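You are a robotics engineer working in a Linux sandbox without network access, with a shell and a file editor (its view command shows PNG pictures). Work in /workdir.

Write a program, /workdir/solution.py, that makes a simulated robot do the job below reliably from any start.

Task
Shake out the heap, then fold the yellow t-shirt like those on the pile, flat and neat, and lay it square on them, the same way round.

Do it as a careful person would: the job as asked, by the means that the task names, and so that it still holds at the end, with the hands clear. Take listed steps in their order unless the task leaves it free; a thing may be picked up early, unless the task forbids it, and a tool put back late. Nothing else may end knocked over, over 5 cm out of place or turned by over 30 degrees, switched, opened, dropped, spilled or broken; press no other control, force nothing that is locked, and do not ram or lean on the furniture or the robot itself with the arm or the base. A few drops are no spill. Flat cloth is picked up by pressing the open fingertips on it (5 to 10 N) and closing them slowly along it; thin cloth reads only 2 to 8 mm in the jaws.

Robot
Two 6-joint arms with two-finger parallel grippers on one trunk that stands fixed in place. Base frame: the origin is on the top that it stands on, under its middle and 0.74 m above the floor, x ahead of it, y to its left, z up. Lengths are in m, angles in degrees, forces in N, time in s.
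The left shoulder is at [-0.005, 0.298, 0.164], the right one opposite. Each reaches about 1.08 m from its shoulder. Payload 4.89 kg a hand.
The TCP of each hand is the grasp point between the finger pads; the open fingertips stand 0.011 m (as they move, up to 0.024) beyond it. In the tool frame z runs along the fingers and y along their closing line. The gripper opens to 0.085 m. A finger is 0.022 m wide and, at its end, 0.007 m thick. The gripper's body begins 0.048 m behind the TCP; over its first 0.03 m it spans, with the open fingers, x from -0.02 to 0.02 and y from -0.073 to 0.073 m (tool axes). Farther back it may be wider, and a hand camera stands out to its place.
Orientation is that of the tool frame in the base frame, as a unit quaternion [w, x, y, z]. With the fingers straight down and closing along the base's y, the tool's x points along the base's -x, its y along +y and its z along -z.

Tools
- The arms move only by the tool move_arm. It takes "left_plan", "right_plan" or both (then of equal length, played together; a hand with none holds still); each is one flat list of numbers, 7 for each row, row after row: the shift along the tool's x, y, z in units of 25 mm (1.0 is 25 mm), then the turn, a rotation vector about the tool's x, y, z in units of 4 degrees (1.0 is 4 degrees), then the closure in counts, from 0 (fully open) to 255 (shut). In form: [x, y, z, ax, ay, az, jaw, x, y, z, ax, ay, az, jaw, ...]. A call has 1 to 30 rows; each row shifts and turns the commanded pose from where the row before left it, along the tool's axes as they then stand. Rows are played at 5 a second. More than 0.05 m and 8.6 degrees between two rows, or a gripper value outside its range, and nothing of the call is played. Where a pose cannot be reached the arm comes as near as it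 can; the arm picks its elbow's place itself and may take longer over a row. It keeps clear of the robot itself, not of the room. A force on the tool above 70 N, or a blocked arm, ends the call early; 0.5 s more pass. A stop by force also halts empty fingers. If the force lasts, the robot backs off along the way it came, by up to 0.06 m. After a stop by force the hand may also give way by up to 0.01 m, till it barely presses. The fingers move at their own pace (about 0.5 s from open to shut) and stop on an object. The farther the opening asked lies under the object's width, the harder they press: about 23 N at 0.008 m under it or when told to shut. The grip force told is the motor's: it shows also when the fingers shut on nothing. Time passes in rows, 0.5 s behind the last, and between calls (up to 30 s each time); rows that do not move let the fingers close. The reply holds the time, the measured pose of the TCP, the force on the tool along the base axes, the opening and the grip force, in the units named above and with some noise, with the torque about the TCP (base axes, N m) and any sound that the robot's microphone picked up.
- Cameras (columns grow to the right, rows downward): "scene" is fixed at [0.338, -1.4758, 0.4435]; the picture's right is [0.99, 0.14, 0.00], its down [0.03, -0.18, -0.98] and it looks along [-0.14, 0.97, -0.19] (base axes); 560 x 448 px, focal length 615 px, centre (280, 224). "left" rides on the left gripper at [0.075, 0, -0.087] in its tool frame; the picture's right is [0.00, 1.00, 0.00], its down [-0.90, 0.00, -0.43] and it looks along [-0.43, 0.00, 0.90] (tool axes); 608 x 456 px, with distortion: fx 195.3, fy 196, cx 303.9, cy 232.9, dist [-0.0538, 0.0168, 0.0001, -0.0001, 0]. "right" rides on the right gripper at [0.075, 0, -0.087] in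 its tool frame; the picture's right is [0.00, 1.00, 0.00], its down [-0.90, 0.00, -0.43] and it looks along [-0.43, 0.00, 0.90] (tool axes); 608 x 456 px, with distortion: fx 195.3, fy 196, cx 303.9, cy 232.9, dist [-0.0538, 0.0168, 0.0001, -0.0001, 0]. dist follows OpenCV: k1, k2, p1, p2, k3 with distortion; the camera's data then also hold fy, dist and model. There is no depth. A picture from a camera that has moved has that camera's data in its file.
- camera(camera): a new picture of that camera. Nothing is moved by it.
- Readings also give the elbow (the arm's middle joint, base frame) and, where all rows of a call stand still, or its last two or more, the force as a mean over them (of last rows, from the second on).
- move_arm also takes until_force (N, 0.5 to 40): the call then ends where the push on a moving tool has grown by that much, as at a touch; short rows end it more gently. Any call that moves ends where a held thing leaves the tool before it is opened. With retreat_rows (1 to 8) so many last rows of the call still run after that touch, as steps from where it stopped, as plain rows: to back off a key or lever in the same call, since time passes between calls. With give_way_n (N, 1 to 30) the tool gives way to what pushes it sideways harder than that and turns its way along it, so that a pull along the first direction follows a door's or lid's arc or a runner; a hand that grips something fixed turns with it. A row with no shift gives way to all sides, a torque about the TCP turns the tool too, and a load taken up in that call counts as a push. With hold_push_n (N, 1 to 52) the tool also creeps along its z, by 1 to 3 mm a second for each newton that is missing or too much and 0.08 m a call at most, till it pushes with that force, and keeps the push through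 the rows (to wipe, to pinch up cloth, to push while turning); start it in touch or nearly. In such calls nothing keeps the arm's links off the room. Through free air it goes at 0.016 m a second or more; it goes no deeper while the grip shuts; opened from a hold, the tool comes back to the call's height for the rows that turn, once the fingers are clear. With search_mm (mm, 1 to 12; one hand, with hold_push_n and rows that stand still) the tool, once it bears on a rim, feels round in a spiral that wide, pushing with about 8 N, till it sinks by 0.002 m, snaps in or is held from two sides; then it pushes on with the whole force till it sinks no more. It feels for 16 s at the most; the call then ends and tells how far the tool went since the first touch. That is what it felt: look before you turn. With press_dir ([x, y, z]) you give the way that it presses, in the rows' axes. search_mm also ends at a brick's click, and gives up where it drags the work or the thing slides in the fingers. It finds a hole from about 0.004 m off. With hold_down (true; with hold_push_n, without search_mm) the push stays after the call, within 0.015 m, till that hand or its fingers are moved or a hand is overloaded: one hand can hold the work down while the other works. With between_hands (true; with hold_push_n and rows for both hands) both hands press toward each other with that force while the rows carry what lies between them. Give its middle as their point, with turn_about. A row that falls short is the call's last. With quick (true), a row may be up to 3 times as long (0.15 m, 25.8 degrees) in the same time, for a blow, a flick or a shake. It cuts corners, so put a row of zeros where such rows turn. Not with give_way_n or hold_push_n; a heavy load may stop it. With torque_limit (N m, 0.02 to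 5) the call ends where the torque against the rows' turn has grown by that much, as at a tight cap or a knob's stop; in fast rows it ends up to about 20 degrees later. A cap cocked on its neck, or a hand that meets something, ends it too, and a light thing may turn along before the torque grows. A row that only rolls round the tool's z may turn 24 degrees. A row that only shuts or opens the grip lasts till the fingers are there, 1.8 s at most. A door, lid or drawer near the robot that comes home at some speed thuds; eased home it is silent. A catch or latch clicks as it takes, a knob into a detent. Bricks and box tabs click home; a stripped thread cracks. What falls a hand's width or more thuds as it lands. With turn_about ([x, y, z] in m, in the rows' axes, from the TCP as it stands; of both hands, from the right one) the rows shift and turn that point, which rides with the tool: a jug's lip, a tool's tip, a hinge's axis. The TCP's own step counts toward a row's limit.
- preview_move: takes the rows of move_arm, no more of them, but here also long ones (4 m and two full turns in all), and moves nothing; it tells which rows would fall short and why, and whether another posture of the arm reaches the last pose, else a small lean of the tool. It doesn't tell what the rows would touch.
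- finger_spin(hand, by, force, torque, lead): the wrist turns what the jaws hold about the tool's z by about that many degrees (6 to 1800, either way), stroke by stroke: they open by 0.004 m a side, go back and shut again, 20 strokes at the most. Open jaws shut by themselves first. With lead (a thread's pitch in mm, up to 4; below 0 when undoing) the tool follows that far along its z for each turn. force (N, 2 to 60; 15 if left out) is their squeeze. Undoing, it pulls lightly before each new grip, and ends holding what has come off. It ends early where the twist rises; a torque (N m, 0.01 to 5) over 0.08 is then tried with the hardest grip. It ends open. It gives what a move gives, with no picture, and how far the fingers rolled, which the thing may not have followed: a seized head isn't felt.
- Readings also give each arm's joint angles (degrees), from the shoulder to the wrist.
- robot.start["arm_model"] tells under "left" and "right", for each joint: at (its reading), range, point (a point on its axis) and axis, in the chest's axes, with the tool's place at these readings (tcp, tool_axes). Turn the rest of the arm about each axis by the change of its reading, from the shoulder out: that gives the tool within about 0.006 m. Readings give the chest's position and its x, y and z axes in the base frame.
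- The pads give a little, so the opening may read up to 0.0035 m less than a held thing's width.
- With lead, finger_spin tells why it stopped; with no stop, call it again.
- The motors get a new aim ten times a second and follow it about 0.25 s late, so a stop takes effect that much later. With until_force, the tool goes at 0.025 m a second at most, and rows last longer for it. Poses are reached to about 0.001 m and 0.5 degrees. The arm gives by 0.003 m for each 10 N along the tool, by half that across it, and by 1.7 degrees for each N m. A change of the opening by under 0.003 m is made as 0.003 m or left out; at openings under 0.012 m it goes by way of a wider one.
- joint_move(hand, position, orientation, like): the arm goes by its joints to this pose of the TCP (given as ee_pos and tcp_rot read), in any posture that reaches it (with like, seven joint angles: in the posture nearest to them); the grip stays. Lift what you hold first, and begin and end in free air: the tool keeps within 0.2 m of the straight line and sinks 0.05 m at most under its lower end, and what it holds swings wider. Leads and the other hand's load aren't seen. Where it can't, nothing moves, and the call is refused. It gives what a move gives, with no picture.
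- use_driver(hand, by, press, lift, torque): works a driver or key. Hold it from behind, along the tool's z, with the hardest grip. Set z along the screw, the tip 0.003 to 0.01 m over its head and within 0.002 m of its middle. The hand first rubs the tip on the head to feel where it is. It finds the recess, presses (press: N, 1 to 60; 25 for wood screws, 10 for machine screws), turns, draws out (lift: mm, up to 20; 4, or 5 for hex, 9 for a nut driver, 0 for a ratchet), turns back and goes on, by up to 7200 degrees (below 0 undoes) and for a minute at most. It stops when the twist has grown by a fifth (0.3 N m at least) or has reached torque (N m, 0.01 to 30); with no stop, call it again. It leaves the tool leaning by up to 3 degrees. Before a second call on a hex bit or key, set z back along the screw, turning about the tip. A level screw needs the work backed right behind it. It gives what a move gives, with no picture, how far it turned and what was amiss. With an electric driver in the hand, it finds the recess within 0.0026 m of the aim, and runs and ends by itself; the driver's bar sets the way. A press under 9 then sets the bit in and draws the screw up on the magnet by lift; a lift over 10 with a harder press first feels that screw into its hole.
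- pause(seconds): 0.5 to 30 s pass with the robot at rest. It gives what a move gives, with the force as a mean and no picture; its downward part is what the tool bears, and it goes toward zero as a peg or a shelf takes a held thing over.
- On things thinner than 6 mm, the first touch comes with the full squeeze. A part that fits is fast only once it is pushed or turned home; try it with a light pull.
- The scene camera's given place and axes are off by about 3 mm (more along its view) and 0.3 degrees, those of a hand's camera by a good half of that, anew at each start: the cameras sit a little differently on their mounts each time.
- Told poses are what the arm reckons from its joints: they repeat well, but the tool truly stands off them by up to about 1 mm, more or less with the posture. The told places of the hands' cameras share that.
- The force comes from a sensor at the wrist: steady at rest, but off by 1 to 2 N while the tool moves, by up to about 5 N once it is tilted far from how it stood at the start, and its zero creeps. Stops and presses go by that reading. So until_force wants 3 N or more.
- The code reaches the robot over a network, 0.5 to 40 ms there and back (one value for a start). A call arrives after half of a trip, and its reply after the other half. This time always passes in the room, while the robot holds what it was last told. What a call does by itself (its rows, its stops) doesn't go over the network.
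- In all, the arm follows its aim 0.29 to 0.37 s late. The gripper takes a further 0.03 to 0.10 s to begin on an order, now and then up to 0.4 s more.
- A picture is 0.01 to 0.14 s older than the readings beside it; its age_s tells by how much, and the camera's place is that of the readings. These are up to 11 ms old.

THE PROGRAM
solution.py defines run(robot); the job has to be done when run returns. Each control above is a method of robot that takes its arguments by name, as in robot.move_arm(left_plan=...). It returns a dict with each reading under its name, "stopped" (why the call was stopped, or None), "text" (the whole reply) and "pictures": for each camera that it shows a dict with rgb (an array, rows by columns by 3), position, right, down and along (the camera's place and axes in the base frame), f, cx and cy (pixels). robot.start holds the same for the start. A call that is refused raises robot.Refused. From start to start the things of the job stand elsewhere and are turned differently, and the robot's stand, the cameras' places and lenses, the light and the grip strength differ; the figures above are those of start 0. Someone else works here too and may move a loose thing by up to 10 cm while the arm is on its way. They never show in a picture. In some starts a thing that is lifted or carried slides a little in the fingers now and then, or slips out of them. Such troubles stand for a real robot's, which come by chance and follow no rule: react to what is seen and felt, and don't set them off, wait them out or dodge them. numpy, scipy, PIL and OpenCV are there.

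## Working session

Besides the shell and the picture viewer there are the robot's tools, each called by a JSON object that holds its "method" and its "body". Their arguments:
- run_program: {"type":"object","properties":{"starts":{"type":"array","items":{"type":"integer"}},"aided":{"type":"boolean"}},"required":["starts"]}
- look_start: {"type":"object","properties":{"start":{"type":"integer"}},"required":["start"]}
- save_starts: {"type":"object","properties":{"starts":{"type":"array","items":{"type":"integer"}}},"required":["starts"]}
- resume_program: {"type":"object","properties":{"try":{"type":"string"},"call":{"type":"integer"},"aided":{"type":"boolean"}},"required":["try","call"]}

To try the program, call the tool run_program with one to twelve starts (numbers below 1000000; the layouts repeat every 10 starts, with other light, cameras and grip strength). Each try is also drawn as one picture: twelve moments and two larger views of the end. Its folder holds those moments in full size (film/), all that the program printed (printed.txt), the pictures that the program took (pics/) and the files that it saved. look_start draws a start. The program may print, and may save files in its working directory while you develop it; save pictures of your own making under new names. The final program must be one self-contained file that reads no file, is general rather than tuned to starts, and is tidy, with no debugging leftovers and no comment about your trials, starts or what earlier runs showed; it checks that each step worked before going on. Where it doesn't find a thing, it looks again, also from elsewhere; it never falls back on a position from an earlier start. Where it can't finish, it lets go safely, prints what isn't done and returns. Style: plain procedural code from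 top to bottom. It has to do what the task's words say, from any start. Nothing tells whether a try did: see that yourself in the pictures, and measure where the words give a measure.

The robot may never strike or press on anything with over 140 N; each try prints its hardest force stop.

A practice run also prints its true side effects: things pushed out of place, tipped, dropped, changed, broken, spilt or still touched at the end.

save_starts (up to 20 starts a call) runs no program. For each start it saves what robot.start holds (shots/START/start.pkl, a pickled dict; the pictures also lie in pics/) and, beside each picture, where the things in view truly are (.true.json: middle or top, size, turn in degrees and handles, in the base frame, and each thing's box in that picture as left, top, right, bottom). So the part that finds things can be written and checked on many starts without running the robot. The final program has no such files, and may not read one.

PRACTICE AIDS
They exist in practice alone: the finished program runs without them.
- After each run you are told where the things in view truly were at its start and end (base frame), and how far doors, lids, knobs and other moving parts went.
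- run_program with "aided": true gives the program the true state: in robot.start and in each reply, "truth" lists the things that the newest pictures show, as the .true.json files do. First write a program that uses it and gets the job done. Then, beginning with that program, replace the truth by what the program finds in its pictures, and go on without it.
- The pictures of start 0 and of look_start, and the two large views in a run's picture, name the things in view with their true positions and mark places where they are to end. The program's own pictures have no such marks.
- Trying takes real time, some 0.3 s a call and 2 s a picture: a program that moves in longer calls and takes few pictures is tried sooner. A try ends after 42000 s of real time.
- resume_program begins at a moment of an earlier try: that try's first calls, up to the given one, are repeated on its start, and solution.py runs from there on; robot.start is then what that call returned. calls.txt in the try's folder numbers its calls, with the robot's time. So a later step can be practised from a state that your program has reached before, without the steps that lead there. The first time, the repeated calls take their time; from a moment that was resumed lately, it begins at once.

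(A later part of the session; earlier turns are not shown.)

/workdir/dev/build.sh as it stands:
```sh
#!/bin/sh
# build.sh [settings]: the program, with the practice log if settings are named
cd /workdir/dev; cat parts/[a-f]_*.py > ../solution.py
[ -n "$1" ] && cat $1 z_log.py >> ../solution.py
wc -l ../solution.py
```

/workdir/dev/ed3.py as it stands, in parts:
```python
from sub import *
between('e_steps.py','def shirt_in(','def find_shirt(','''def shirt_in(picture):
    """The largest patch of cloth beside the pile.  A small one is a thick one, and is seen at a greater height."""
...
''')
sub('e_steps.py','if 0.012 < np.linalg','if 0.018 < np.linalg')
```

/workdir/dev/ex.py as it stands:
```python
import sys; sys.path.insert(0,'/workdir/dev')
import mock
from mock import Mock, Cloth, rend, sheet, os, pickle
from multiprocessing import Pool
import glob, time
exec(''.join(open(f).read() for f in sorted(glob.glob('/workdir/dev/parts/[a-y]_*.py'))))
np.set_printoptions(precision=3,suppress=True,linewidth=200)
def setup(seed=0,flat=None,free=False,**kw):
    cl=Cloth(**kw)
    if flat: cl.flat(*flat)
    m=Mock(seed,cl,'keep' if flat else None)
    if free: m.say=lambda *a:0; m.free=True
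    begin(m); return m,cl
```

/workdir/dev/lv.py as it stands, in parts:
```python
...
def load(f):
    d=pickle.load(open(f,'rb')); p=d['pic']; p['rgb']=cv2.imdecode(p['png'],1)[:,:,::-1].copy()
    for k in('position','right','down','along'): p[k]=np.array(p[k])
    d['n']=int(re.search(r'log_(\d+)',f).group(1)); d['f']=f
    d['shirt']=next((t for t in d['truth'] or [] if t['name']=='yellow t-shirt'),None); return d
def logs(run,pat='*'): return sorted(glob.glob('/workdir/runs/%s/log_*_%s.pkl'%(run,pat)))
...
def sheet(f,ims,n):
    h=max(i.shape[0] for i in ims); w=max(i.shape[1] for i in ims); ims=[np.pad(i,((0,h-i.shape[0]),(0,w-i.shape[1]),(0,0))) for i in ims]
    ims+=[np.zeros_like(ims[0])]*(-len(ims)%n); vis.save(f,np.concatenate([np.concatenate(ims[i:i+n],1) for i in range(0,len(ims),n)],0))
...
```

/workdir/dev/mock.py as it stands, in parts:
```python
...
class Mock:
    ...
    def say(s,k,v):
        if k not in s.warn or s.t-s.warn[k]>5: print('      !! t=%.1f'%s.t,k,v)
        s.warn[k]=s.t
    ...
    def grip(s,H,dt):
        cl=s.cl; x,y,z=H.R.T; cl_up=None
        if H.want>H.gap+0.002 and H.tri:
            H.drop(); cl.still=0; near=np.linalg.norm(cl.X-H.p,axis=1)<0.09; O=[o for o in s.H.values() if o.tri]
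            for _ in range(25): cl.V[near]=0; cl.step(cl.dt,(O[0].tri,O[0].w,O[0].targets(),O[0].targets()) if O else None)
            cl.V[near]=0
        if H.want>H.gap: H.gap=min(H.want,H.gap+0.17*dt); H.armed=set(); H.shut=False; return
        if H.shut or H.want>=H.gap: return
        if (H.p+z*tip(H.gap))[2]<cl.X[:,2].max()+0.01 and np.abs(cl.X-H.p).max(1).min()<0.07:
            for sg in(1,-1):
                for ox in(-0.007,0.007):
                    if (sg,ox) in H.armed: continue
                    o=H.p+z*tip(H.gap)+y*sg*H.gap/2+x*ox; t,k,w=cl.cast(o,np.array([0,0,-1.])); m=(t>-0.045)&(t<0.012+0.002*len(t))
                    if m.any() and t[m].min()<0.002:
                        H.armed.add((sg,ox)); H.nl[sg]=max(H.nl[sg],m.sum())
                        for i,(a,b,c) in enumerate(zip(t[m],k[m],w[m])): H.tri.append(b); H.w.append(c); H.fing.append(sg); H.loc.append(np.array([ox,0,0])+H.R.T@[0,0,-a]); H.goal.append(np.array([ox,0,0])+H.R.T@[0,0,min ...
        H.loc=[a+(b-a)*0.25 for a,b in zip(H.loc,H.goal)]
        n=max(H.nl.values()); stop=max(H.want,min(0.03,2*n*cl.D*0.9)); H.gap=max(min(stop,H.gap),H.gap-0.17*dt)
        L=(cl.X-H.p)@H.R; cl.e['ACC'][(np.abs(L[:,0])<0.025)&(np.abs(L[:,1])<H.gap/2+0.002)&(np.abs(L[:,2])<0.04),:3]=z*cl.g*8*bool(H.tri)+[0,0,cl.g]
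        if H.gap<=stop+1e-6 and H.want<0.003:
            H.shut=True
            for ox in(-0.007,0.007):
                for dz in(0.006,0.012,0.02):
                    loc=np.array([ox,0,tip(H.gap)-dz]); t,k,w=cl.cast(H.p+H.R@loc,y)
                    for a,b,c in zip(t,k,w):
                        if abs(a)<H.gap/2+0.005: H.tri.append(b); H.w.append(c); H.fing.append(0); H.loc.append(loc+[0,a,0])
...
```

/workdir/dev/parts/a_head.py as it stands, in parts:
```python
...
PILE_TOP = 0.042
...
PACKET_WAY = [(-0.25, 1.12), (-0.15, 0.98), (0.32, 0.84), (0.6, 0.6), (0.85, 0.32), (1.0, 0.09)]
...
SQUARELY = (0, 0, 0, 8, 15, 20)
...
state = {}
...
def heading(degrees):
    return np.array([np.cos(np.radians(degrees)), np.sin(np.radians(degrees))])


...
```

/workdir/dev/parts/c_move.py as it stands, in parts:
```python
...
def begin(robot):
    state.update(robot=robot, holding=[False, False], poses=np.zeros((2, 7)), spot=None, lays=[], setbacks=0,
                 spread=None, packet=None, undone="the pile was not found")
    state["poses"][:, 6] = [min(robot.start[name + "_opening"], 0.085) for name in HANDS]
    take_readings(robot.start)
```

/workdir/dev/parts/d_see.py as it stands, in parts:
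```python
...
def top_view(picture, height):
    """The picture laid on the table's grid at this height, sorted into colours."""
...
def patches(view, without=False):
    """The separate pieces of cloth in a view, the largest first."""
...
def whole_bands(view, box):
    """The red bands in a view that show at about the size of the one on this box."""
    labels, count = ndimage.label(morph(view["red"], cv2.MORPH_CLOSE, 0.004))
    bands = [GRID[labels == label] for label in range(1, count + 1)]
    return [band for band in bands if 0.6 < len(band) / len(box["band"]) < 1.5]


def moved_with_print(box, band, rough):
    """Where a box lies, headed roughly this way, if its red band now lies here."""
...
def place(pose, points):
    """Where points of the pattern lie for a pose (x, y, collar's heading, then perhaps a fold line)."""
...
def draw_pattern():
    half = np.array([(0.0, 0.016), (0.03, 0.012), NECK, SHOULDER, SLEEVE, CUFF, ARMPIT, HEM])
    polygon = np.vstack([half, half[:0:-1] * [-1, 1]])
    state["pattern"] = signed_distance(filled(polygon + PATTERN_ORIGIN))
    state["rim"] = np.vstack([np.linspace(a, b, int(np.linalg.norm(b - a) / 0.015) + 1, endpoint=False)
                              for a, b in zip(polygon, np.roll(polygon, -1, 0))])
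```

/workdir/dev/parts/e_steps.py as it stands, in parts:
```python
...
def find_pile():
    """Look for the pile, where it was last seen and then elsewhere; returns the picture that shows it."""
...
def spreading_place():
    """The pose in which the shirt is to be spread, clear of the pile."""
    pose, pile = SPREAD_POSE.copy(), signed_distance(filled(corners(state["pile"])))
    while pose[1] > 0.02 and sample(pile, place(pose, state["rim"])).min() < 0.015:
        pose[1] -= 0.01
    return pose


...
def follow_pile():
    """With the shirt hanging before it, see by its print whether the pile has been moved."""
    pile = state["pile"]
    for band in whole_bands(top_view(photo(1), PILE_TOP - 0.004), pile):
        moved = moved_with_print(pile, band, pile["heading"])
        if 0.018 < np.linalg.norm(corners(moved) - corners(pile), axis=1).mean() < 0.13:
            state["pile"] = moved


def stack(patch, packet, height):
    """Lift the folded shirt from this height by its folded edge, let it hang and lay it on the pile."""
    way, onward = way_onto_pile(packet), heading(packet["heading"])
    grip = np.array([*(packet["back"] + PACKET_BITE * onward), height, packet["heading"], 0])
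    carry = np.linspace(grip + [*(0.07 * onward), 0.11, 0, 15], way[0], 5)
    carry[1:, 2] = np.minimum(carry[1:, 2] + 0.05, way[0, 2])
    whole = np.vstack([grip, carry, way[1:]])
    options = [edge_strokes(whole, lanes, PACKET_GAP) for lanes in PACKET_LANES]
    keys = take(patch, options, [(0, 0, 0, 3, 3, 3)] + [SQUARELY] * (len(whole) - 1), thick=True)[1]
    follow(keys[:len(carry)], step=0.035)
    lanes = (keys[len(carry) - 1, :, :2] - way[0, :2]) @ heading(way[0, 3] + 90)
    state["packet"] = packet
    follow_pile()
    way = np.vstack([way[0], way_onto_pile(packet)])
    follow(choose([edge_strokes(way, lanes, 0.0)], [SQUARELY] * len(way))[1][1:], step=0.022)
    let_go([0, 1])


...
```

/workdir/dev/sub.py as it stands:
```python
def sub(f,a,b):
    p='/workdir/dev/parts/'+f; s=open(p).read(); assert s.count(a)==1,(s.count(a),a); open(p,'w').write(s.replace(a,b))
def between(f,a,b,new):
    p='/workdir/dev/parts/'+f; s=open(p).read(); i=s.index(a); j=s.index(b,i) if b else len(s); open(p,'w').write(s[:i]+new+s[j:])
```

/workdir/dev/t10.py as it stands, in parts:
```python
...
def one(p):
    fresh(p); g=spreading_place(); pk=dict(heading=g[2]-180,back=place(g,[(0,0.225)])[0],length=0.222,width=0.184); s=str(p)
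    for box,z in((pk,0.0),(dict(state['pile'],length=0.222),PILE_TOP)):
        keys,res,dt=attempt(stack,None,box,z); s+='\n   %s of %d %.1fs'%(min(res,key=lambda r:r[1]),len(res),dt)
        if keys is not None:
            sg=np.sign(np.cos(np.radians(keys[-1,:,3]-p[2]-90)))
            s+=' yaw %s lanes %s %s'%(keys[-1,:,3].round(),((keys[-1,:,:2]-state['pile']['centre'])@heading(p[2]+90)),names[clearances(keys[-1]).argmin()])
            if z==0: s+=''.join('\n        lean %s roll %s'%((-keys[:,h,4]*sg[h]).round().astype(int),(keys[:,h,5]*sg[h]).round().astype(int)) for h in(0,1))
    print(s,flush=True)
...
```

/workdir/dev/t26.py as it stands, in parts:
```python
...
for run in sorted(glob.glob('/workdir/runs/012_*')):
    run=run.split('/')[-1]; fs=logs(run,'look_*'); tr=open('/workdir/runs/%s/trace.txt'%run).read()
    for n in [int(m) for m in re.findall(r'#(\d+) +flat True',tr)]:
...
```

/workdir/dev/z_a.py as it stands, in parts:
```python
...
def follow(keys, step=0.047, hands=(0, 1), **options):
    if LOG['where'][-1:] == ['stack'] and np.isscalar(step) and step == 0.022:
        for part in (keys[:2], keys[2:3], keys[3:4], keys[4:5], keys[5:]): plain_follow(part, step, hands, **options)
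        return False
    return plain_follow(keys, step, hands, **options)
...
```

```bash
cd /workdir/dev; grep "F \[\|truth" /tmp/smoke/start2/trace.txt | tail -16 | cut -c1-260; python - <<'E'
import sys; sys.path.insert(0,'/workdir/dev')
import glob,pickle,cv2,numpy as np
from lv import sheet
fs=sorted(glob.glob('/tmp/smoke/start2/log_*'))
ims=[]
for f in fs:
    n=int(f.split('log_')[1][:3])
    if n>=52 and ('right' in f or 'look' in f):
        d=pickle.load(open(f,'rb')); im=cv2.imdecode(d['pic']['png'],1)[:,:,::-1].copy(); cv2.putText(im,f.split('/')[-1],(5,20),0,0.7,(255,0,0),2); ims.append(cv2.resize(im,None,fx=0.65,fy=0.65)); print(n,d['truth'])
sheet('/tmp/a.png',ims,4)
E
```

```text
  52.0    54 #47      fold_over/let_go 5 | l [0.5213, -0.3287, 0.114] F [0.0, 0.0, 0.0] 0.0223 | r [0.4185, -0.3766, 0.1063] F [0.0, 0.0, 0.0] 0.0213
  55.5    59 #52     truth {'own_corners': [[0.469, -0.306, 0.005], [0.504, -0.297, 0.006], [0.503, -0.277, 0.013], [0.421, -0.3, 0.013]], 'neck': [0.498, -0.385, 0.008], 'lies_open': 0, 'top_z': 0.037}
  57.8    60 #54     truth {'own_corners': [[0.469, -0.306, 0.005], [0.504, -0.297, 0.006], [0.503, -0.277, 0.013], [0.42, -0.3, 0.013]], 'neck': [0.498, -0.385, 0.008], 'lies_open': 0, 'top_z': 0.037}
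  62.7    64 #57      take/pinch 3 | l [0.5083, -0.1512, 0.0541] F [0.0, 0.0, 0.0] 0.0550 | r [0.3671, -0.1834, 0.0541] F [0.0, 0.0, 0.0] 0.0550
  64.9    65 #59      take/pinch 1 | l [0.5083, -0.1513, 0.0253] F [0.0, 0.0, 13.6] 0.0550 | r [0.3671, -0.1834, 0.0237] F [0.0, 0.0, 8.1] 0.0550
  67.6    69 #61      take/pinch 6 | l [0.5084, -0.1513, 0.0295] F [-0.3, -0.4, 0.3] 0.0108 | r [0.367, -0.1834, 0.028] F [0.3, -0.1, 0.1] 0.0090
  72.9    75 #63      stack 22 | l [0.2738, 0.2497, 0.2961] F [0.1, -0.8, -0.6] 0.0108 | r [0.2812, 0.1041, 0.2964] F [0.1, 0.5, -0.5] 0.0090
  74.4    79 #68      stack 3 | l [0.253, 0.2481, 0.2672] F [0.2, -0.7, -0.7] 0.0108 | r [0.2607, 0.1034, 0.2676] F [0.1, 0.4, -0.5] 0.0090
  76.4    81 #72      stack 5 | l [0.1476, 0.2433, 0.2545] F [0.2, -0.7, -0.6] 0.0108 | r [0.1558, 0.0987, 0.2551] F [0.1, 0.5, -0.5] 0.0090
  78.3    84 #76      stack 5 | l [0.073, 0.2397, 0.2007] F [0.1, -0.7, -0.4] 0.0108 | r [0.0818, 0.0951, 0.2014] F [0.0, 0.4, -0.4] 0.0090
  80.0    87 #80      stack 4 | l [0.0321, 0.2368, 0.1392] F [-0.0, -0.4, -0.1] 0.0108 | r [0.0418, 0.0928, 0.1398] F [0.1, 0.4, -0.3] 0.0090
  81.5    91 #84      stack 3 | l [0.0196, 0.2347, 0.0835] F [-0.1, -0.5, 0.3] 0.0108 | r [0.0305, 0.0915, 0.0839] F [-0.1, 0.5, 0.1] 0.0090
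  84.3    95 #88      stack/let_go 6 | l [0.0139, 0.2242, 0.1712] F [0.1, -0.3, -0.3] 0.0108 | r [0.0336, 0.0819, 0.1723] F [-0.1, 0.4, -0.4] 0.0090
  87.9   102 #93     truth {'own_corners': [[0.066, 0.091, 0.034], [0.042, 0.209, 0.054], [0.099, 0.2, 0.049], [0.053, 0.192, 0.043]], 'neck': [0.137, 0.14, 0.043], 'lies_open': 0, 'top_z': 0.087}
  87.9   108 #94     truth {'own_corners': [[0.066, 0.091, 0.034], [0.042, 0.209, 0.054], [0.099, 0.2, 0.049], [0.053, 0.192, 0.043]], 'neck': [0.137, 0.14, 0.043], 'lies_open': 0, 'top_z': 0.087}
  87.9   108 #95     truth {'own_corners': [[0.066, 0.091, 0.034], [0.042, 0.209, 0.054], [0.099, 0.2, 0.049], [0.053, 0.192, 0.043]], 'neck': [0.137, 0.14, 0.043], 'lies_open': 0, 'top_z': 0.087}
52 [{'own_corners': [[0.469, -0.306, 0.005], [0.504, -0.297, 0.006], [0.503, -0.277, 0.013], [0.421, -0.3, 0.013]], 'neck': [0.498, -0.385, 0.008], 'lies_open': 0, 'top_z': 0.037}]
54 [{'own_corners': [[0.469, -0.306, 0.005], [0.504, -0.297, 0.006], [0.503, -0.277, 0.013], [0.42, -0.3, 0.013]], 'neck': [0.498, -0.385, 0.008], 'lies_open': 0, 'top_z': 0.037}]
58 [{'own_corners': [[0.469, -0.306, 0.005], [0.504, -0.297, 0.006], [0.503, -0.277, 0.013], [0.42, -0.3, 0.013]], 'neck': [0.498, -0.385, 0.008], 'lies_open': 0, 'top_z': 0.037}]
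60 [{'own_corners': [[0.469, -0.306, 0.005], [0.504, -0.297, 0.006], [0.503, -0.277, 0.013], [0.42, -0.3, 0.013]], 'neck': [0.498, -0.385, 0.008], 'lies_open': 0, 'top_z': 0.037}]
62 [{'own_corners': [[0.465, -0.295, 0.003], [0.5, -0.284, 0.007], [0.5, -0.263, 0.013], [0.418, -0.287, 0.012]], 'neck': [0.498, -0.37, 0.008], 'lies_open': 0, 'top_z': 0.038}]
66 [{'own_corners': [[0.305, 0.149, 0.153], [0.301, 0.241, 0.166], [0.329, 0.24, 0.139], [0.309, 0.177, 0.137]], 'neck': [0.34, 0.188, 0.096], 'lies_open': 0, 'top_z': 0.3}]
67 [{'own_corners': [[0.305, 0.148, 0.153], [0.3, 0.241, 0.166], [0.329, 0.241, 0.139], [0.309, 0.177, 0.137]], 'neck': [0.339, 0.188, 0.096], 'lies_open': 0, 'top_z': 0.3}]
71 [{'own_corners': [[0.284, 0.148, 0.124], [0.279, 0.24, 0.137], [0.308, 0.239, 0.11], [0.288, 0.176, 0.108]], 'neck': [0.319, 0.187, 0.067], 'lies_open': 0, 'top_z': 0.271}]
75 [{'own_corners': [[0.18, 0.144, 0.111], [0.174, 0.236, 0.125], [0.204, 0.236, 0.098], [0.186, 0.173, 0.096]], 'neck': [0.215, 0.183, 0.055], 'lies_open': 0, 'top_z': 0.259}]
79 [{'own_corners': [[0.119, 0.142, 0.061], [0.114, 0.23, 0.073], [0.13, 0.211, 0.043], [0.114, 0.168, 0.047]], 'neck': [0.202, 0.174, 0.042], 'lies_open': 0, 'top_z': 0.205}]
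83 [{'own_corners': [[0.109, 0.146, 0.043], [0.106, 0.228, 0.045], [0.133, 0.21, 0.043], [0.111, 0.176, 0.044]], 'neck': [0.204, 0.171, 0.042], 'lies_open': 0, 'top_z': 0.144}]
87 [{'own_corners': [[0.129, 0.112, 0.043], [0.113, 0.227, 0.047], [0.132, 0.214, 0.043], [0.124, 0.179, 0.043]], 'neck': [0.206, 0.168, 0.041], 'lies_open': 0, 'top_z': 0.095}]
91 [{'own_corners': [[0.097, 0.105, 0.042], [0.071, 0.217, 0.045], [0.131, 0.217, 0.043], [0.077, 0.19, 0.043]], 'neck': [0.184, 0.168, 0.043], 'lies_open': 0, 'top_z': 0.176}]
93 [{'own_corners': [[0.066, 0.091, 0.034], [0.042, 0.209, 0.054], [0.099, 0.2, 0.049], [0.053, 0.192, 0.043]], 'neck': [0.137, 0.14, 0.043], 'lies_open': 0, 'top_z': 0.087}]
```

View /tmp/a.png

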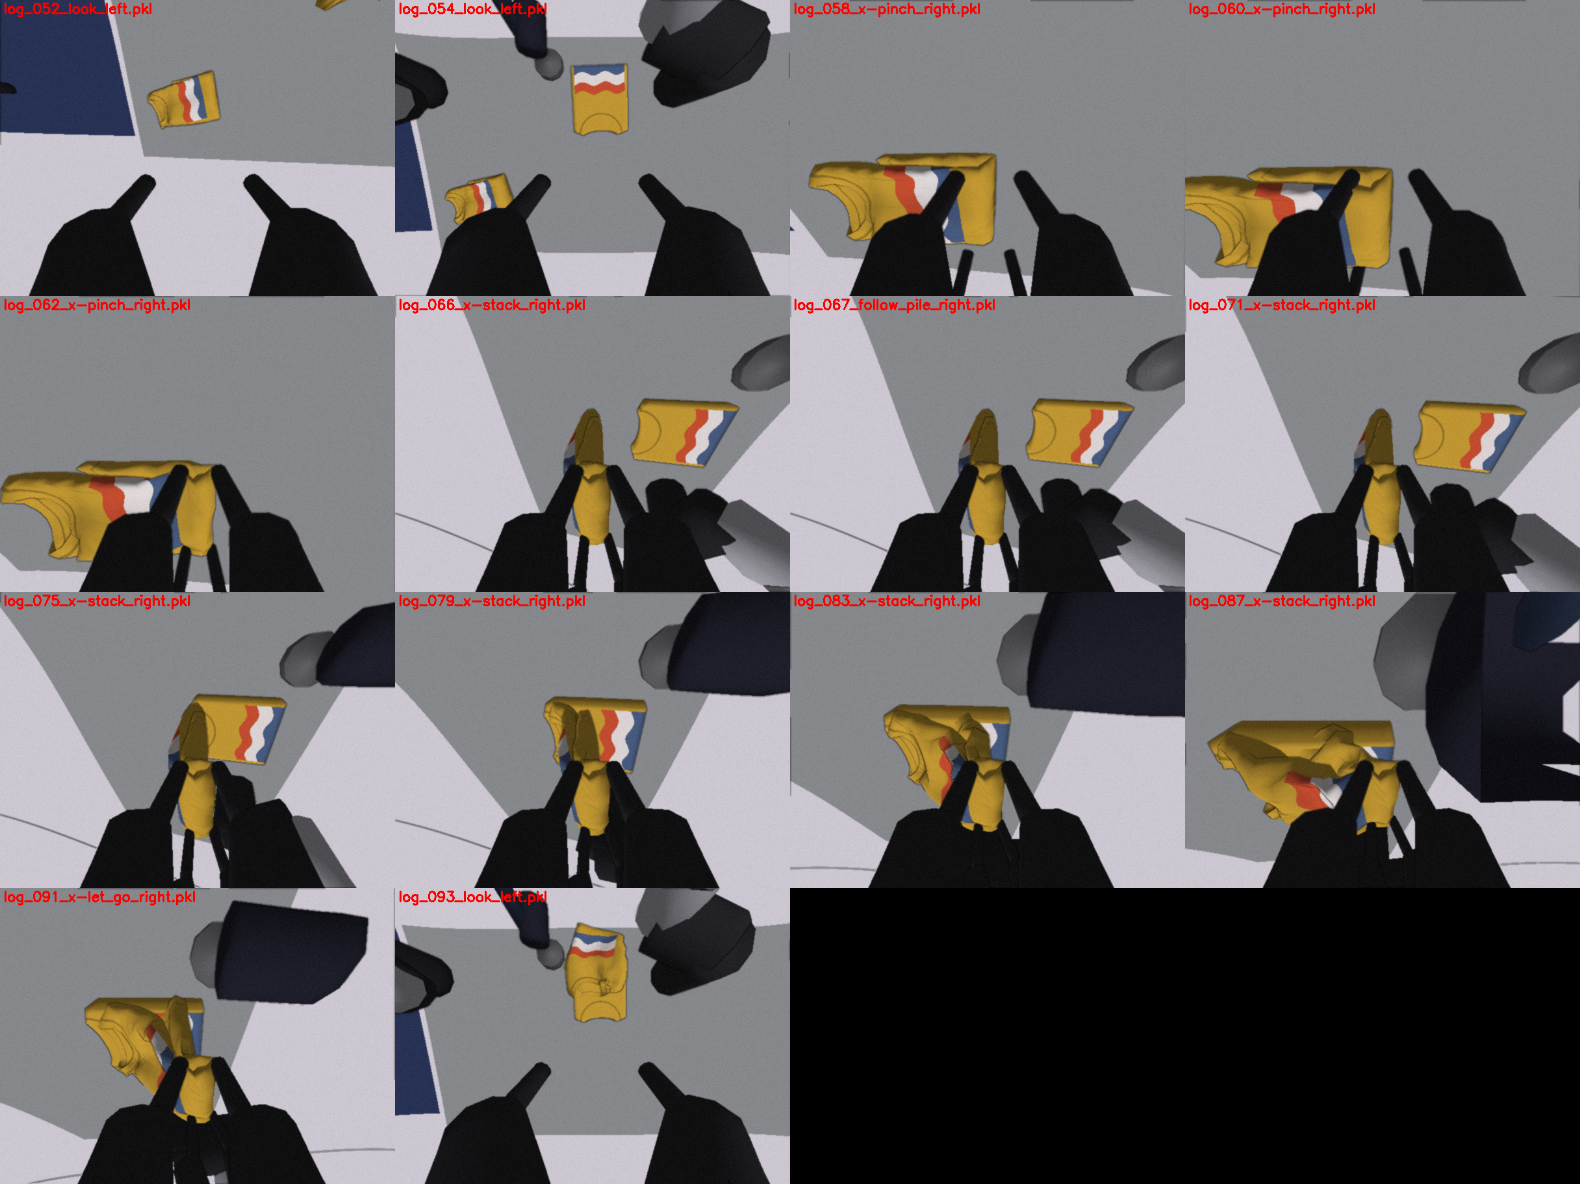

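```bash
cd /workdir/dev; sed -i 's/if H.want>H.gap+0.002 and H.tri:/if (H.want>H.gap+0.002 or H.shut and H.want>0.012) and H.tri:/' mock.py; cat > z_dry.py <<'E'


# ================================================================ practice: empty-handed rehearsal
SPREAD_HOURS, FOLD_HOURS = 1, 1
def variant(number): return dict(PACKET_WAY=[PACKET_WAY, [(-0.25, 1.12), (-0.15, 0.98), (0.36, 0.92), (0.72, 0.66), (0.93, 0.36), (1.0, 0.09)]][number % 2])
def has_cloth(hand): return state['poses'][hand, 6] < 0.005
def still_there(*a): return True
def pinch(key, hands, thick=False):
    key = key.copy(); key[hands, 2] += 0.015; key[hands, 6] = 0; follow([key]); state['holding'] = [True, True]
def run(robot):
    begin(robot); draw_pattern(); find_pile(); goal = spreading_place()
    def step(f, *a):
        try: f(*a)
        except (Trouble, robot.Refused) as e:
            say('FAILED', f, e); print('FAILED', e); state['holding'] = [False, False]
    packet = dict(heading=goal[2] - 180, back=place(goal, [(0, 0.225)])[0], length=0.22, width=0.184)
    step(stack, None, packet, 0.0)
    step(packet_on_pile, state['pile'])
    step(stack, None, dict(state['pile'], length=0.22), PILE_TOP)
    step(packet_on_pile, state['pile'])
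E
./build.sh z_dry.py
```

```text
1274 ../solution.py
```

{"method": "run_program", "body": {"starts": [20,21,22,23,24,25,26,27,28,29], "aided": true}}

```text
start 20: the program ran to its end; ended at 52 s after 40 calls; force stops 0; side effects: none; picture: runs/013_start20/film.png
truly, at the start (base frame, m): yellow t-shirt middle [0.166, -0.209, 0.03], its own corners (two of the hem, then the upper outer ends) [[0.203, -0.225, 0.001], [0.151, -0.228, 0.001], [0.053, -0.229, 0.001], [0.206, -0.15, 0.001]], the middle of its top edge [0.147, -0.223, 0.046], 20% lying open
truly, at the end (base frame, m): yellow t-shirt middle [0.166, -0.209, 0.029], its own corners (two of the hem, then the upper outer ends) [[0.203, -0.225, 0.001], [0.151, -0.228, 0.001], [0.053, -0.229, 0.001], [0.206, -0.15, 0.001]], the middle of its top edge [0.147, -0.225, 0.044], 20% lying open; folded yellow t-shirt middle [0.151, 0.176, 0.031], turned -105.0 degrees; folded yellow t-shirt middle [0.149, 0.179, 0.01], turned -107.0 degrees
{'PACKET_WAY': [(-0.25, 1.12), (-0.15, 0.98), (0.32, 0.84), (0.6, 0.6), (0.85, 0.32), (1.0, 0.09)]}

start 21: the program ran to its end; ended at 54 s after 40 calls; force stops 0; side effects: none; picture: runs/013_start21/film.png
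truly, at the start (base frame, m): yellow t-shirt middle [0.166, -0.209, 0.03], its own corners (two of the hem, then the upper outer ends) [[0.203, -0.225, 0.001], [0.151, -0.228, 0.001], [0.053, -0.229, 0.001], [0.206, -0.15, 0.001]], the middle of its top edge [0.147, -0.223, 0.046], 20% lying open
truly, at the end (base frame, m): yellow t-shirt middle [0.166, -0.209, 0.03], its own corners (two of the hem, then the upper outer ends) [[0.203, -0.225, 0.001], [0.151, -0.228, 0.001], [0.053, -0.229, 0.001], [0.206, -0.15, 0.001]], the middle of its top edge [0.147, -0.223, 0.046], 20% lying open; folded yellow t-shirt middle [0.109, 0.188, 0.031], turned -93.0 degrees; folded yellow t-shirt middle [0.108, 0.189, 0.01], turned -95.0 degrees
{'PACKET_WAY': [(-0.25, 1.12), (-0.15, 0.98), (0.36, 0.92), (0.72, 0.66), (0.93, 0.36), (1.0, 0.09)]}

start 22: the program ran to its end; ended at 51 s after 40 calls; force stops 0; side effects: none; picture: runs/013_start22/film.png
truly, at the start (base frame, m): yellow t-shirt middle [0.166, -0.209, 0.03], its own corners (two of the hem, then the upper outer ends) [[0.203, -0.225, 0.001], [0.151, -0.228, 0.001], [0.053, -0.229, 0.001], [0.206, -0.15, 0.001]], the middle of its top edge [0.147, -0.223, 0.046], 20% lying open
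truly, at the end (base frame, m): yellow t-shirt middle [0.166, -0.209, 0.03], its own corners (two of the hem, then the upper outer ends) [[0.203, -0.225, 0.001], [0.151, -0.228, 0.001], [0.053, -0.229, 0.001], [0.206, -0.15, 0.001]], the middle of its top edge [0.147, -0.223, 0.046], 20% lying open; folded yellow t-shirt middle [0.09, 0.182, 0.031], turned -95.0 degrees; folded yellow t-shirt middle [0.088, 0.181, 0.01], turned -98.0 degrees
{'PACKET_WAY': [(-0.25, 1.12), (-0.15, 0.98), (0.32, 0.84), (0.6, 0.6), (0.85, 0.32), (1.0, 0.09)]}

start 23: the program ran to its end; ended at 36 s after 24 calls; force stops 0; side effects: none; picture: runs/013_start23/film.png
truly, at the start (base frame, m): yellow t-shirt middle [0.166, -0.209, 0.03], its own corners (two of the hem, then the upper outer ends) [[0.203, -0.225, 0.001], [0.151, -0.228, 0.001], [0.053, -0.229, 0.001], [0.206, -0.15, 0.001]], the middle of its top edge [0.147, -0.223, 0.046], 20% lying open
truly, at the end (base frame, m): yellow t-shirt middle [0.166, -0.209, 0.03], its own corners (two of the hem, then the upper outer ends) [[0.203, -0.225, 0.001], [0.151, -0.228, 0.001], [0.053, -0.229, 0.001], [0.206, -0.15, 0.001]], the middle of its top edge [0.147, -0.223, 0.046], 20% lying open; folded yellow t-shirt middle [0.13, 0.205, 0.031], turned -107.0 degrees; folded yellow t-shirt middle [0.128, 0.209, 0.01], turned -109.0 degrees
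{'PACKET_WAY': [(-0.25, 1.12), (-0.15, 0.98), (0.36, 0.92), (0.72, 0.66), (0.93, 0.36), (1.0, 0.09)]}
FAILED the hands cannot get there

start 24: the program ran to its end; ended at 50 s after 40 calls; force stops 0; side effects: none; picture: runs/013_start24/film.png
truly, at the start (base frame, m): yellow t-shirt middle [0.137, -0.201, 0.03], its own corners (two of the hem, then the upper outer ends) [[0.145, -0.272, 0.002], [0.139, -0.217, 0.001], [0.239, -0.165, 0.001], [0.062, -0.261, 0.001]], the middle of its top edge [0.164, -0.114, 0.004], 20% lying open
truly, at the end (base frame, m): yellow t-shirt middle [0.137, -0.201, 0.03], its own corners (two of the hem, then the upper outer ends) [[0.145, -0.272, 0.002], [0.139, -0.217, 0.001], [0.239, -0.165, 0.001], [0.062, -0.261, 0.001]], the middle of its top edge [0.164, -0.114, 0.004], 20% lying open; folded yellow t-shirt middle [0.099, 0.179, 0.031], turned -77.0 degrees
{'PACKET_WAY': [(-0.25, 1.12), (-0.15, 0.98), (0.32, 0.84), (0.6, 0.6), (0.85, 0.32), (1.0, 0.09)]}

start 25: the program ran to its end; ended at 51 s after 40 calls; force stops 0; side effects: none; picture: runs/013_start25/film.png
truly, at the start (base frame, m): yellow t-shirt middle [0.166, -0.209, 0.03], its own corners (two of the hem, then the upper outer ends) [[0.203, -0.225, 0.001], [0.151, -0.228, 0.001], [0.053, -0.229, 0.001], [0.206, -0.15, 0.001]], the middle of its top edge [0.147, -0.223, 0.046], 20% lying open
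truly, at the end (base frame, m): yellow t-shirt middle [0.166, -0.209, 0.03], its own corners (two of the hem, then the upper outer ends) [[0.203, -0.225, 0.001], [0.151, -0.228, 0.001], [0.053, -0.229, 0.001], [0.206, -0.15, 0.001]], the middle of its top edge [0.147, -0.223, 0.046], 20% lying open; folded yellow t-shirt middle [0.123, 0.176, 0.031], turned -81.0 degrees; folded yellow t-shirt middle [0.122, 0.185, 0.01], turned -83.0 degrees
{'PACKET_WAY': [(-0.25, 1.12), (-0.15, 0.98), (0.36, 0.92), (0.72, 0.66), (0.93, 0.36), (1.0, 0.09)]}

start 26: the program ran to its end; ended at 51 s after 40 calls; force stops 0; side effects: none; picture: runs/013_start26/film.png
truly, at the start (base frame, m): yellow t-shirt middle [0.137, -0.201, 0.03], its own corners (two of the hem, then the upper outer ends) [[0.145, -0.272, 0.002], [0.139, -0.217, 0.001], [0.239, -0.165, 0.001], [0.062, -0.261, 0.001]], the middle of its top edge [0.164, -0.114, 0.004], 20% lying open
truly, at the end (base frame, m): yellow t-shirt middle [0.137, -0.201, 0.03], its own corners (two of the hem, then the upper outer ends) [[0.145, -0.272, 0.002], [0.139, -0.217, 0.001], [0.239, -0.165, 0.001], [0.062, -0.261, 0.001]], the middle of its top edge [0.164, -0.114, 0.004], 20% lying open; folded yellow t-shirt middle [0.123, 0.204, 0.031], turned -93.0 degrees; folded yellow t-shirt middle [0.121, 0.205, 0.01], turned -96.0 degrees
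{'PACKET_WAY': [(-0.25, 1.12), (-0.15, 0.98), (0.32, 0.84), (0.6, 0.6), (0.85, 0.32), (1.0, 0.09)]}

start 27: the program ran to its end; ended at 52 s after 40 calls; force stops 0; side effects: none; picture: runs/013_start27/film.png
truly, at the start (base frame, m): yellow t-shirt middle [0.137, -0.201, 0.03], its own corners (two of the hem, then the upper outer ends) [[0.145, -0.272, 0.002], [0.139, -0.217, 0.001], [0.239, -0.165, 0.001], [0.062, -0.261, 0.001]], the middle of its top edge [0.164, -0.115, 0.004], 20% lying open
truly, at the end (base frame, m): yellow t-shirt middle [0.137, -0.201, 0.03], its own corners (two of the hem, then the upper outer ends) [[0.145, -0.272, 0.002], [0.139, -0.217, 0.001], [0.239, -0.165, 0.001], [0.062, -0.261, 0.001]], the middle of its top edge [0.164, -0.115, 0.004], 20% lying open; folded yellow t-shirt middle [0.122, 0.216, 0.031], turned -76.0 degrees; folded yellow t-shirt middle [0.12, 0.225, 0.01], turned -78.0 degrees
{'PACKET_WAY': [(-0.25, 1.12), (-0.15, 0.98), (0.36, 0.92), (0.72, 0.66), (0.93, 0.36), (1.0, 0.09)]}

start 28: the program ran to its end; ended at 31 s after 24 calls; force stops 0; side effects: none; picture: runs/013_start28/film.png
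truly, at the start (base frame, m): yellow t-shirt middle [0.137, -0.201, 0.03], its own corners (two of the hem, then the upper outer ends) [[0.145, -0.272, 0.002], [0.139, -0.217, 0.001], [0.239, -0.165, 0.001], [0.062, -0.261, 0.001]], the middle of its top edge [0.164, -0.115, 0.004], 20% lying open
truly, at the end (base frame, m): yellow t-shirt middle [0.137, -0.201, 0.03], its own corners (two of the hem, then the upper outer ends) [[0.145, -0.272, 0.002], [0.139, -0.217, 0.001], [0.239, -0.165, 0.001], [0.062, -0.261, 0.001]], the middle of its top edge [0.164, -0.115, 0.004], 20% lying open; folded yellow t-shirt middle [0.148, 0.191, 0.031], turned -111.0 degrees; folded yellow t-shirt middle [0.146, 0.198, 0.01], turned -114.0 degrees
{'PACKET_WAY': [(-0.25, 1.12), (-0.15, 0.98), (0.32, 0.84), (0.6, 0.6), (0.85, 0.32), (1.0, 0.09)]}
FAILED the hands cannot get there

start 29: the program ran to its end; ended at 50 s after 40 calls; force stops 0; side effects: none; picture: runs/013_start29/film.png
truly, at the start (base frame, m): yellow t-shirt middle [0.137, -0.201, 0.03], its own corners (two of the hem, then the upper outer ends) [[0.145, -0.272, 0.002], [0.139, -0.217, 0.001], [0.239, -0.165, 0.001], [0.062, -0.261, 0.001]], the middle of its top edge [0.164, -0.114, 0.004], 20% lying open
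truly, at the end (base frame, m): yellow t-shirt middle [0.137, -0.201, 0.03], its own corners (two of the hem, then the upper outer ends) [[0.145, -0.272, 0.002], [0.139, -0.217, 0.001], [0.239, -0.165, 0.001], [0.062, -0.261, 0.001]], the middle of its top edge [0.164, -0.114, 0.004], 20% lying open; folded yellow t-shirt middle [0.117, 0.197, 0.031], turned -72.0 degrees; folded yellow t-shirt middle [0.115, 0.204, 0.01], turned -75.0 degrees
{'PACKET_WAY': [(-0.25, 1.12), (-0.15, 0.98), (0.36, 0.92), (0.72, 0.66), (0.93, 0.36), (1.0, 0.09)]}
```

```bash
cd /workdir/dev; cat > t27.py <<'E'
from lv import *
import ex
from ex import *
for run in sorted(glob.glob('/workdir/runs/013_*')):
    run=run.split('/')[-1]; tr=open('/workdir/runs/%s/trace.txt'%run).read().split('\n')
    F=[np.abs(eval(m)).max() for l in tr for m in re.findall(r'F (\[[^\]]*\])',l)]
    print(run,'maxF',max(F),[l.split('0.0000')[-1][:150] for l in tr if 'F [' in l and len(l.split(' 0.0')[-1])>12][:3])
    p0=[b for b in map(as_packet,patches(top_view(load(logs(run,'look_*')[0])['pic'],PILE_TOP-0.004))) if b][0]
    t=[t for t in load(logs(run,'look_*')[0])['truth'] if t['name'].startswith('folded')][0]
    print('    vs truth',(p0['centre']-t['centre'][:2])@np.array([heading(p0['heading']),heading(p0['heading']+90)]).T,round(p0['heading']-90-t['yaw'],1))
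    for f in logs(run,'follow_pile_*')[:1]:
        for h in (0.03,0.038,0.042):
            print('    ',h,[(round(len(b)/len(p0['band']),2),(m['centre']-p0['centre']).round(3).tolist(),round(m['heading']-p0['heading'],1)) for b in whole_bands(top_view(load(f)['pic'],h),p0) for m in [moved_with_print(p0,b,p0['heading'])]],end='')
    print()
E
python t27.py | sed 's/np.float64//g'
```

```text
013_start20 maxF 1.7 []
    vs truth [-0.002  0.002] 1.0
     0.03 [(1.09, [0.001, 0.005], (0.1))]     0.038 [(1.02, [0.004, -0.0], (0.1))]     0.042 [(1.01, [0.005, -0.002], (0.4))]
013_start21 maxF 1.7 []
    vs truth [ 0.    -0.001] 0.9
     0.03 [(1.05, [0.0, 0.009], (-0.2))]     0.038 [(0.99, [0.005, 0.004], (-0.5))]     0.042 [(0.97, [0.007, 0.002], (-0.6))]
013_start22 maxF 2.3 []
    vs truth [0.004 0.003] 0.0
     0.03 [(1.05, [-0.009, 0.003], (0.3))]     0.038 [(0.99, [-0.005, -0.001], (0.5))]     0.042 [(0.97, [-0.003, -0.004], (0.4))]
013_start23 maxF 1.9 []
    vs truth [-0.002  0.001] 0.7
     0.03 [(1.04, [0.001, 0.003], (0.4))]     0.038 [(0.99, [0.004, -0.003], (0.7))]     0.042 [(0.96, [0.006, -0.006], (0.5))]
013_start24 maxF 1.3 []
    vs truth [ 0.002 -0.   ] 1.0
     0.03 [(1.11, [-0.01, 0.005], (0.4))]     0.038 [(1.03, [-0.005, 0.002], (0.1))]     0.042 [(1.02, [-0.002, 0.001], (0.4))]
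013_start25 maxF 1.4 []
    vs truth [ 0.004 -0.002] 0.8
     0.03 [(1.05, [-0.01, 0.005], (0.1))]     0.038 [(1.01, [-0.005, 0.001], (-0.1))]     0.042 [(0.97, [-0.002, -0.001], (-0.1))]
013_start26 maxF 1.9 []
    vs truth [-0.    -0.001] 0.5
     0.03 [(1.02, [0.0, 0.009], (-0.0))]     0.038 [(0.97, [0.004, 0.004], (-0.2))]     0.042 [(0.94, [0.007, 0.002], (0.0))]
013_start27 maxF 2.4 []
    vs truth [0.005 0.   ] 1.4
     0.03 [(1.05, [-0.003, 0.002], (0.3))]     0.038 [(0.99, [0.002, -0.001], (0.1))]     0.042 [(0.96, [0.005, -0.002], (0.3))]
013_start28 maxF 1.4 []
    vs truth [0.002 0.001] -0.0
     0.03 [(1.02, [-0.003, 0.006], (-0.1))]     0.038 [(0.98, [-0.0, 0.0], (0.0))]     0.042 [(0.95, [0.001, -0.003], (0.0))]
013_start29 maxF 1.7 []
    vs truth [ 0.002 -0.   ] 1.2
     0.03 [(1.08, [-0.003, 0.003], (0.6))]     0.038 [(1.02, [0.002, 0.001], (0.6))]     0.042 [(1.0, [0.004, -0.001], (0.4))]
```

```bash
cd /workdir/dev; python - <<'E'
from sub import *
sub('e_steps.py','[(0, 0, 0, 3, 3, 3)] + [SQUARELY]','[(0, 0, 0, 3, 4, 12 if height else 3)] + [SQUARELY]')
sub('e_steps.py','if 0.018 < np.linalg','if 0.012 < np.linalg')
E
sed -i "s/if z==0: s+=''/if z>0: s+=''/" t10.py; python t10.py
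```

```text
[ 0.099  0.179 13.   ]
   (0.034, 1) of 4 2.0s yaw [-77. 103.] lanes [ 0.072 -0.072] Lown
   (0.03, 8) of 4 1.7s yaw [-77. 103.] lanes [ 0.072 -0.072] Lown
        lean [ 3 24 23 22 22 21 21 22 21 16 12] roll [-15 -20 -16 -13 -11  -9  -8  -8  -8  -9 -10]
        lean [-1 13 13 13 14 14 14 14 13  6  1] roll [-14 -19 -16 -14 -12 -11 -10 -10 -10 -10 -11]
[ 0.09   0.182 -5.   ]
   (0.033, 10) of 12 4.6s yaw [-97.  88.] lanes [ 0.055 -0.072] Rmast
   (0.033, 38) of 12 4.2s yaw [-99. -91.] lanes [ 0.072 -0.055] Lown
        lean [13 55 47 42 37 34 32 31 29 23 18] roll [-21 -26 -22 -19 -17 -16 -15 -14 -15 -17 -20]
        lean [-13 -22 -14  -9  -5  -2   0   1  -1  -8 -14] roll [-24 -30 -25 -22 -19 -17 -16 -15 -14 -15 -16]
[ 0.109  0.188 -3.   ]
   (0.034, 3) of 4 2.0s yaw [-95.  88.] lanes [ 0.072 -0.072] Lown
   (0.032, 30) of 12 5.1s yaw [-98.  89.] lanes [ 0.072 -0.072] b9
        lean [ 7 36 32 29 28 26 26 25 24 16 11] roll [-25 -29 -24 -20 -17 -15 -13 -13 -14 -19 -24]
        lean [-13 -23 -15 -10  -5  -1   1   3   3  -2  -7] roll [-17 -22 -18 -15 -13 -12 -11 -11 -12 -13 -15]
[ 0.097  0.211 12.   ]
   (0.034, 3) of 4 1.6s yaw [-79. 102.] lanes [ 0.072 -0.072] Lown
   (0.034, 12) of 12 4.2s yaw [-79. 103.] lanes [ 0.055 -0.072] Lown
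        lean [ 5 29 27 25 25 24 24 25 25 21 18] roll [-21 -27 -22 -18 -15 -13 -11 -10 -10 -12 -13]
        lean [-4  5  7  8  9 10 10 11  9  3 -2] roll [-25 -32 -27 -23 -21 -19 -18 -18 -18 -18 -18]
[ 0.117  0.197 18.   ]
   (0.034, 2) of 4 2.1s yaw [-72. 108.] lanes [ 0.072 -0.072] Lown
   (0.034, 7) of 4 1.6s yaw [-72. 108.] lanes [ 0.072 -0.072] Lown
        lean [ 3 25 24 23 22 22 22 23 23 18 15] roll [-21 -27 -22 -18 -15 -13 -12 -11 -11 -12 -14]
        lean [ 0 15 15 15 15 15 15 14 13  6  1] roll [-17 -23 -19 -16 -15 -13 -12 -12 -12 -12 -13]
[0.123 0.176 9.   ]
   (0.034, 2) of 4 1.6s yaw [-82.  99.] lanes [ 0.072 -0.072] Lown
   (0.034, 5) of 4 1.5s yaw [-82.  99.] lanes [ 0.072 -0.072] Lown
        lean [ 2 20 19 19 19 19 19 19 18 13  9] roll [-18 -24 -20 -16 -14 -12 -12 -11 -12 -13 -15]
        lean [ 0 15 15 15 15 15 15 15 13  7  2] roll [-16 -21 -18 -16 -14 -13 -12 -12 -13 -13 -14]
[ 0.122  0.216 14.   ]
   (0.034, 4) of 4 1.7s yaw [-78. 104.] lanes [ 0.072 -0.072] Lown
   (0.034, 13) of 12 4.7s yaw [-78. 104.] lanes [ 0.055 -0.072] Lown
        lean [ 5 30 27 26 25 24 24 24 24 20 18] roll [-23 -29 -23 -19 -16 -14 -12 -11 -12 -15 -17]
        lean [ 0 14 14 14 14 14 13 13 11  4 -2] roll [-27 -36 -30 -26 -23 -21 -20 -19 -19 -20 -20]
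[ 0.123  0.204 -3.   ]
   (0.034, 5) of 4 1.8s yaw [-95.  88.] lanes [ 0.072 -0.072] Lown
   (0.032, 29) of 12 4.5s yaw [-96.  88.] lanes [ 0.055 -0.072] b9
        lean [ 8 40 35 32 29 27 26 26 24 18 13] roll [-25 -30 -25 -21 -19 -17 -16 -16 -17 -20 -24]
        lean [-11 -17 -11  -6  -2   1   3   5   4  -1  -6] roll [-24 -30 -25 -22 -19 -18 -17 -17 -18 -21 -23]
[  0.125   0.206 -17.   ]
   (0.032, 13) of 12 4.4s yaw [-110.   77.] lanes [ 0.055 -0.072] Lown
   (0.02, 105) of 12 4.2s yaw [-111.   78.] lanes [ 0.072 -0.055] Lown
        lean [ 0 17 14 15 15 16 17 19 17  7 10] roll [-31 -43 -16 -17 -17 -17 -18 -20 -25 -35 -35]
        lean [-18 -30 -21 -14  -9  -5  -2   0   0 -11 -18] roll [-33 -45 -28 -23 -22 -22 -23 -26 -32 -40 -33]
[  0.148   0.191 -21.   ]
   (0.034, 6) of 4 1.6s yaw [-109.   72.] lanes [ 0.072 -0.072] b7
   (0.022, 59) of 12 4.1s yaw [-110.   74.] lanes [ 0.055 -0.072] b9
        lean [-2 13 15 15 16 16 17 17 17 10  5] roll [-22 -23 -17 -15 -13 -12 -11 -12 -14 -19 -23]
        lean [-10 -15 -10  -5  -2   0   2   3   2  -5 -12] roll [-23 -30 -24 -21 -20 -19 -19 -20 -21 -24 -26]
[  0.151   0.176 -15.   ]
   (0.034, 2) of 4 1.9s yaw [-104.   76.] lanes [ 0.072 -0.072] b9
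   (0.03, 21) of 12 4.9s yaw [-105.   76.] lanes [ 0.072 -0.072] Rmast
        lean [-1 13 13 14 14 14 15 15 14  8  2] roll [-22 -27 -22 -19 -17 -15 -14 -14 -14 -17 -21]
        lean [-10 -15  -9  -4   0   3   5   7   7   2  -2] roll [-18 -24 -20 -16 -14 -13 -13 -13 -14 -15 -17]
[  0.13    0.205 -17.   ]
   (0.03, 14) of 12 5.8s yaw [-103.   81.] lanes [ 0.072 -0.072] Lown
   (0.021, 89) of 12 3.7s yaw [-112.   77.] lanes [ 0.055 -0.072] Lown
        lean [-3 17 19 19 19 19 19 20 20  8  7] roll [-24 -30  -9  -8  -9 -10 -12 -14 -17 -26 -27]
        lean [-12 -17 -11  -7  -4  -1   0   1   0  -8 -15] roll [-24 -28 -17 -16 -16 -16 -17 -19 -21 -27 -26]
[  0.085   0.22  -20.   ]
   (0.025, 94) of 12 4.5s yaw [-111.   57.] lanes [ 0.055 -0.072] Lown
   (-0.002, 732) of 12 4.1s
[ 0.085  0.17  20.   ]
   (0.034, 2) of 4 1.7s yaw [-70. 107.] lanes [ 0.072 -0.072] Rmast
   (0.027, 11) of 12 4.9s yaw [-70. 109.] lanes [ 0.072 -0.055] Lown
        lean [ 2 22 21 20 20 19 19 20 19 13  9] roll [-4 -5 -3 -2 -1  0  0  1  1  1  1]
        lean [-2 10 11 12 12 13 13 13 12  6  1] roll [-14 -19 -16 -14 -13 -12 -12 -11 -10 -10 -10]
```

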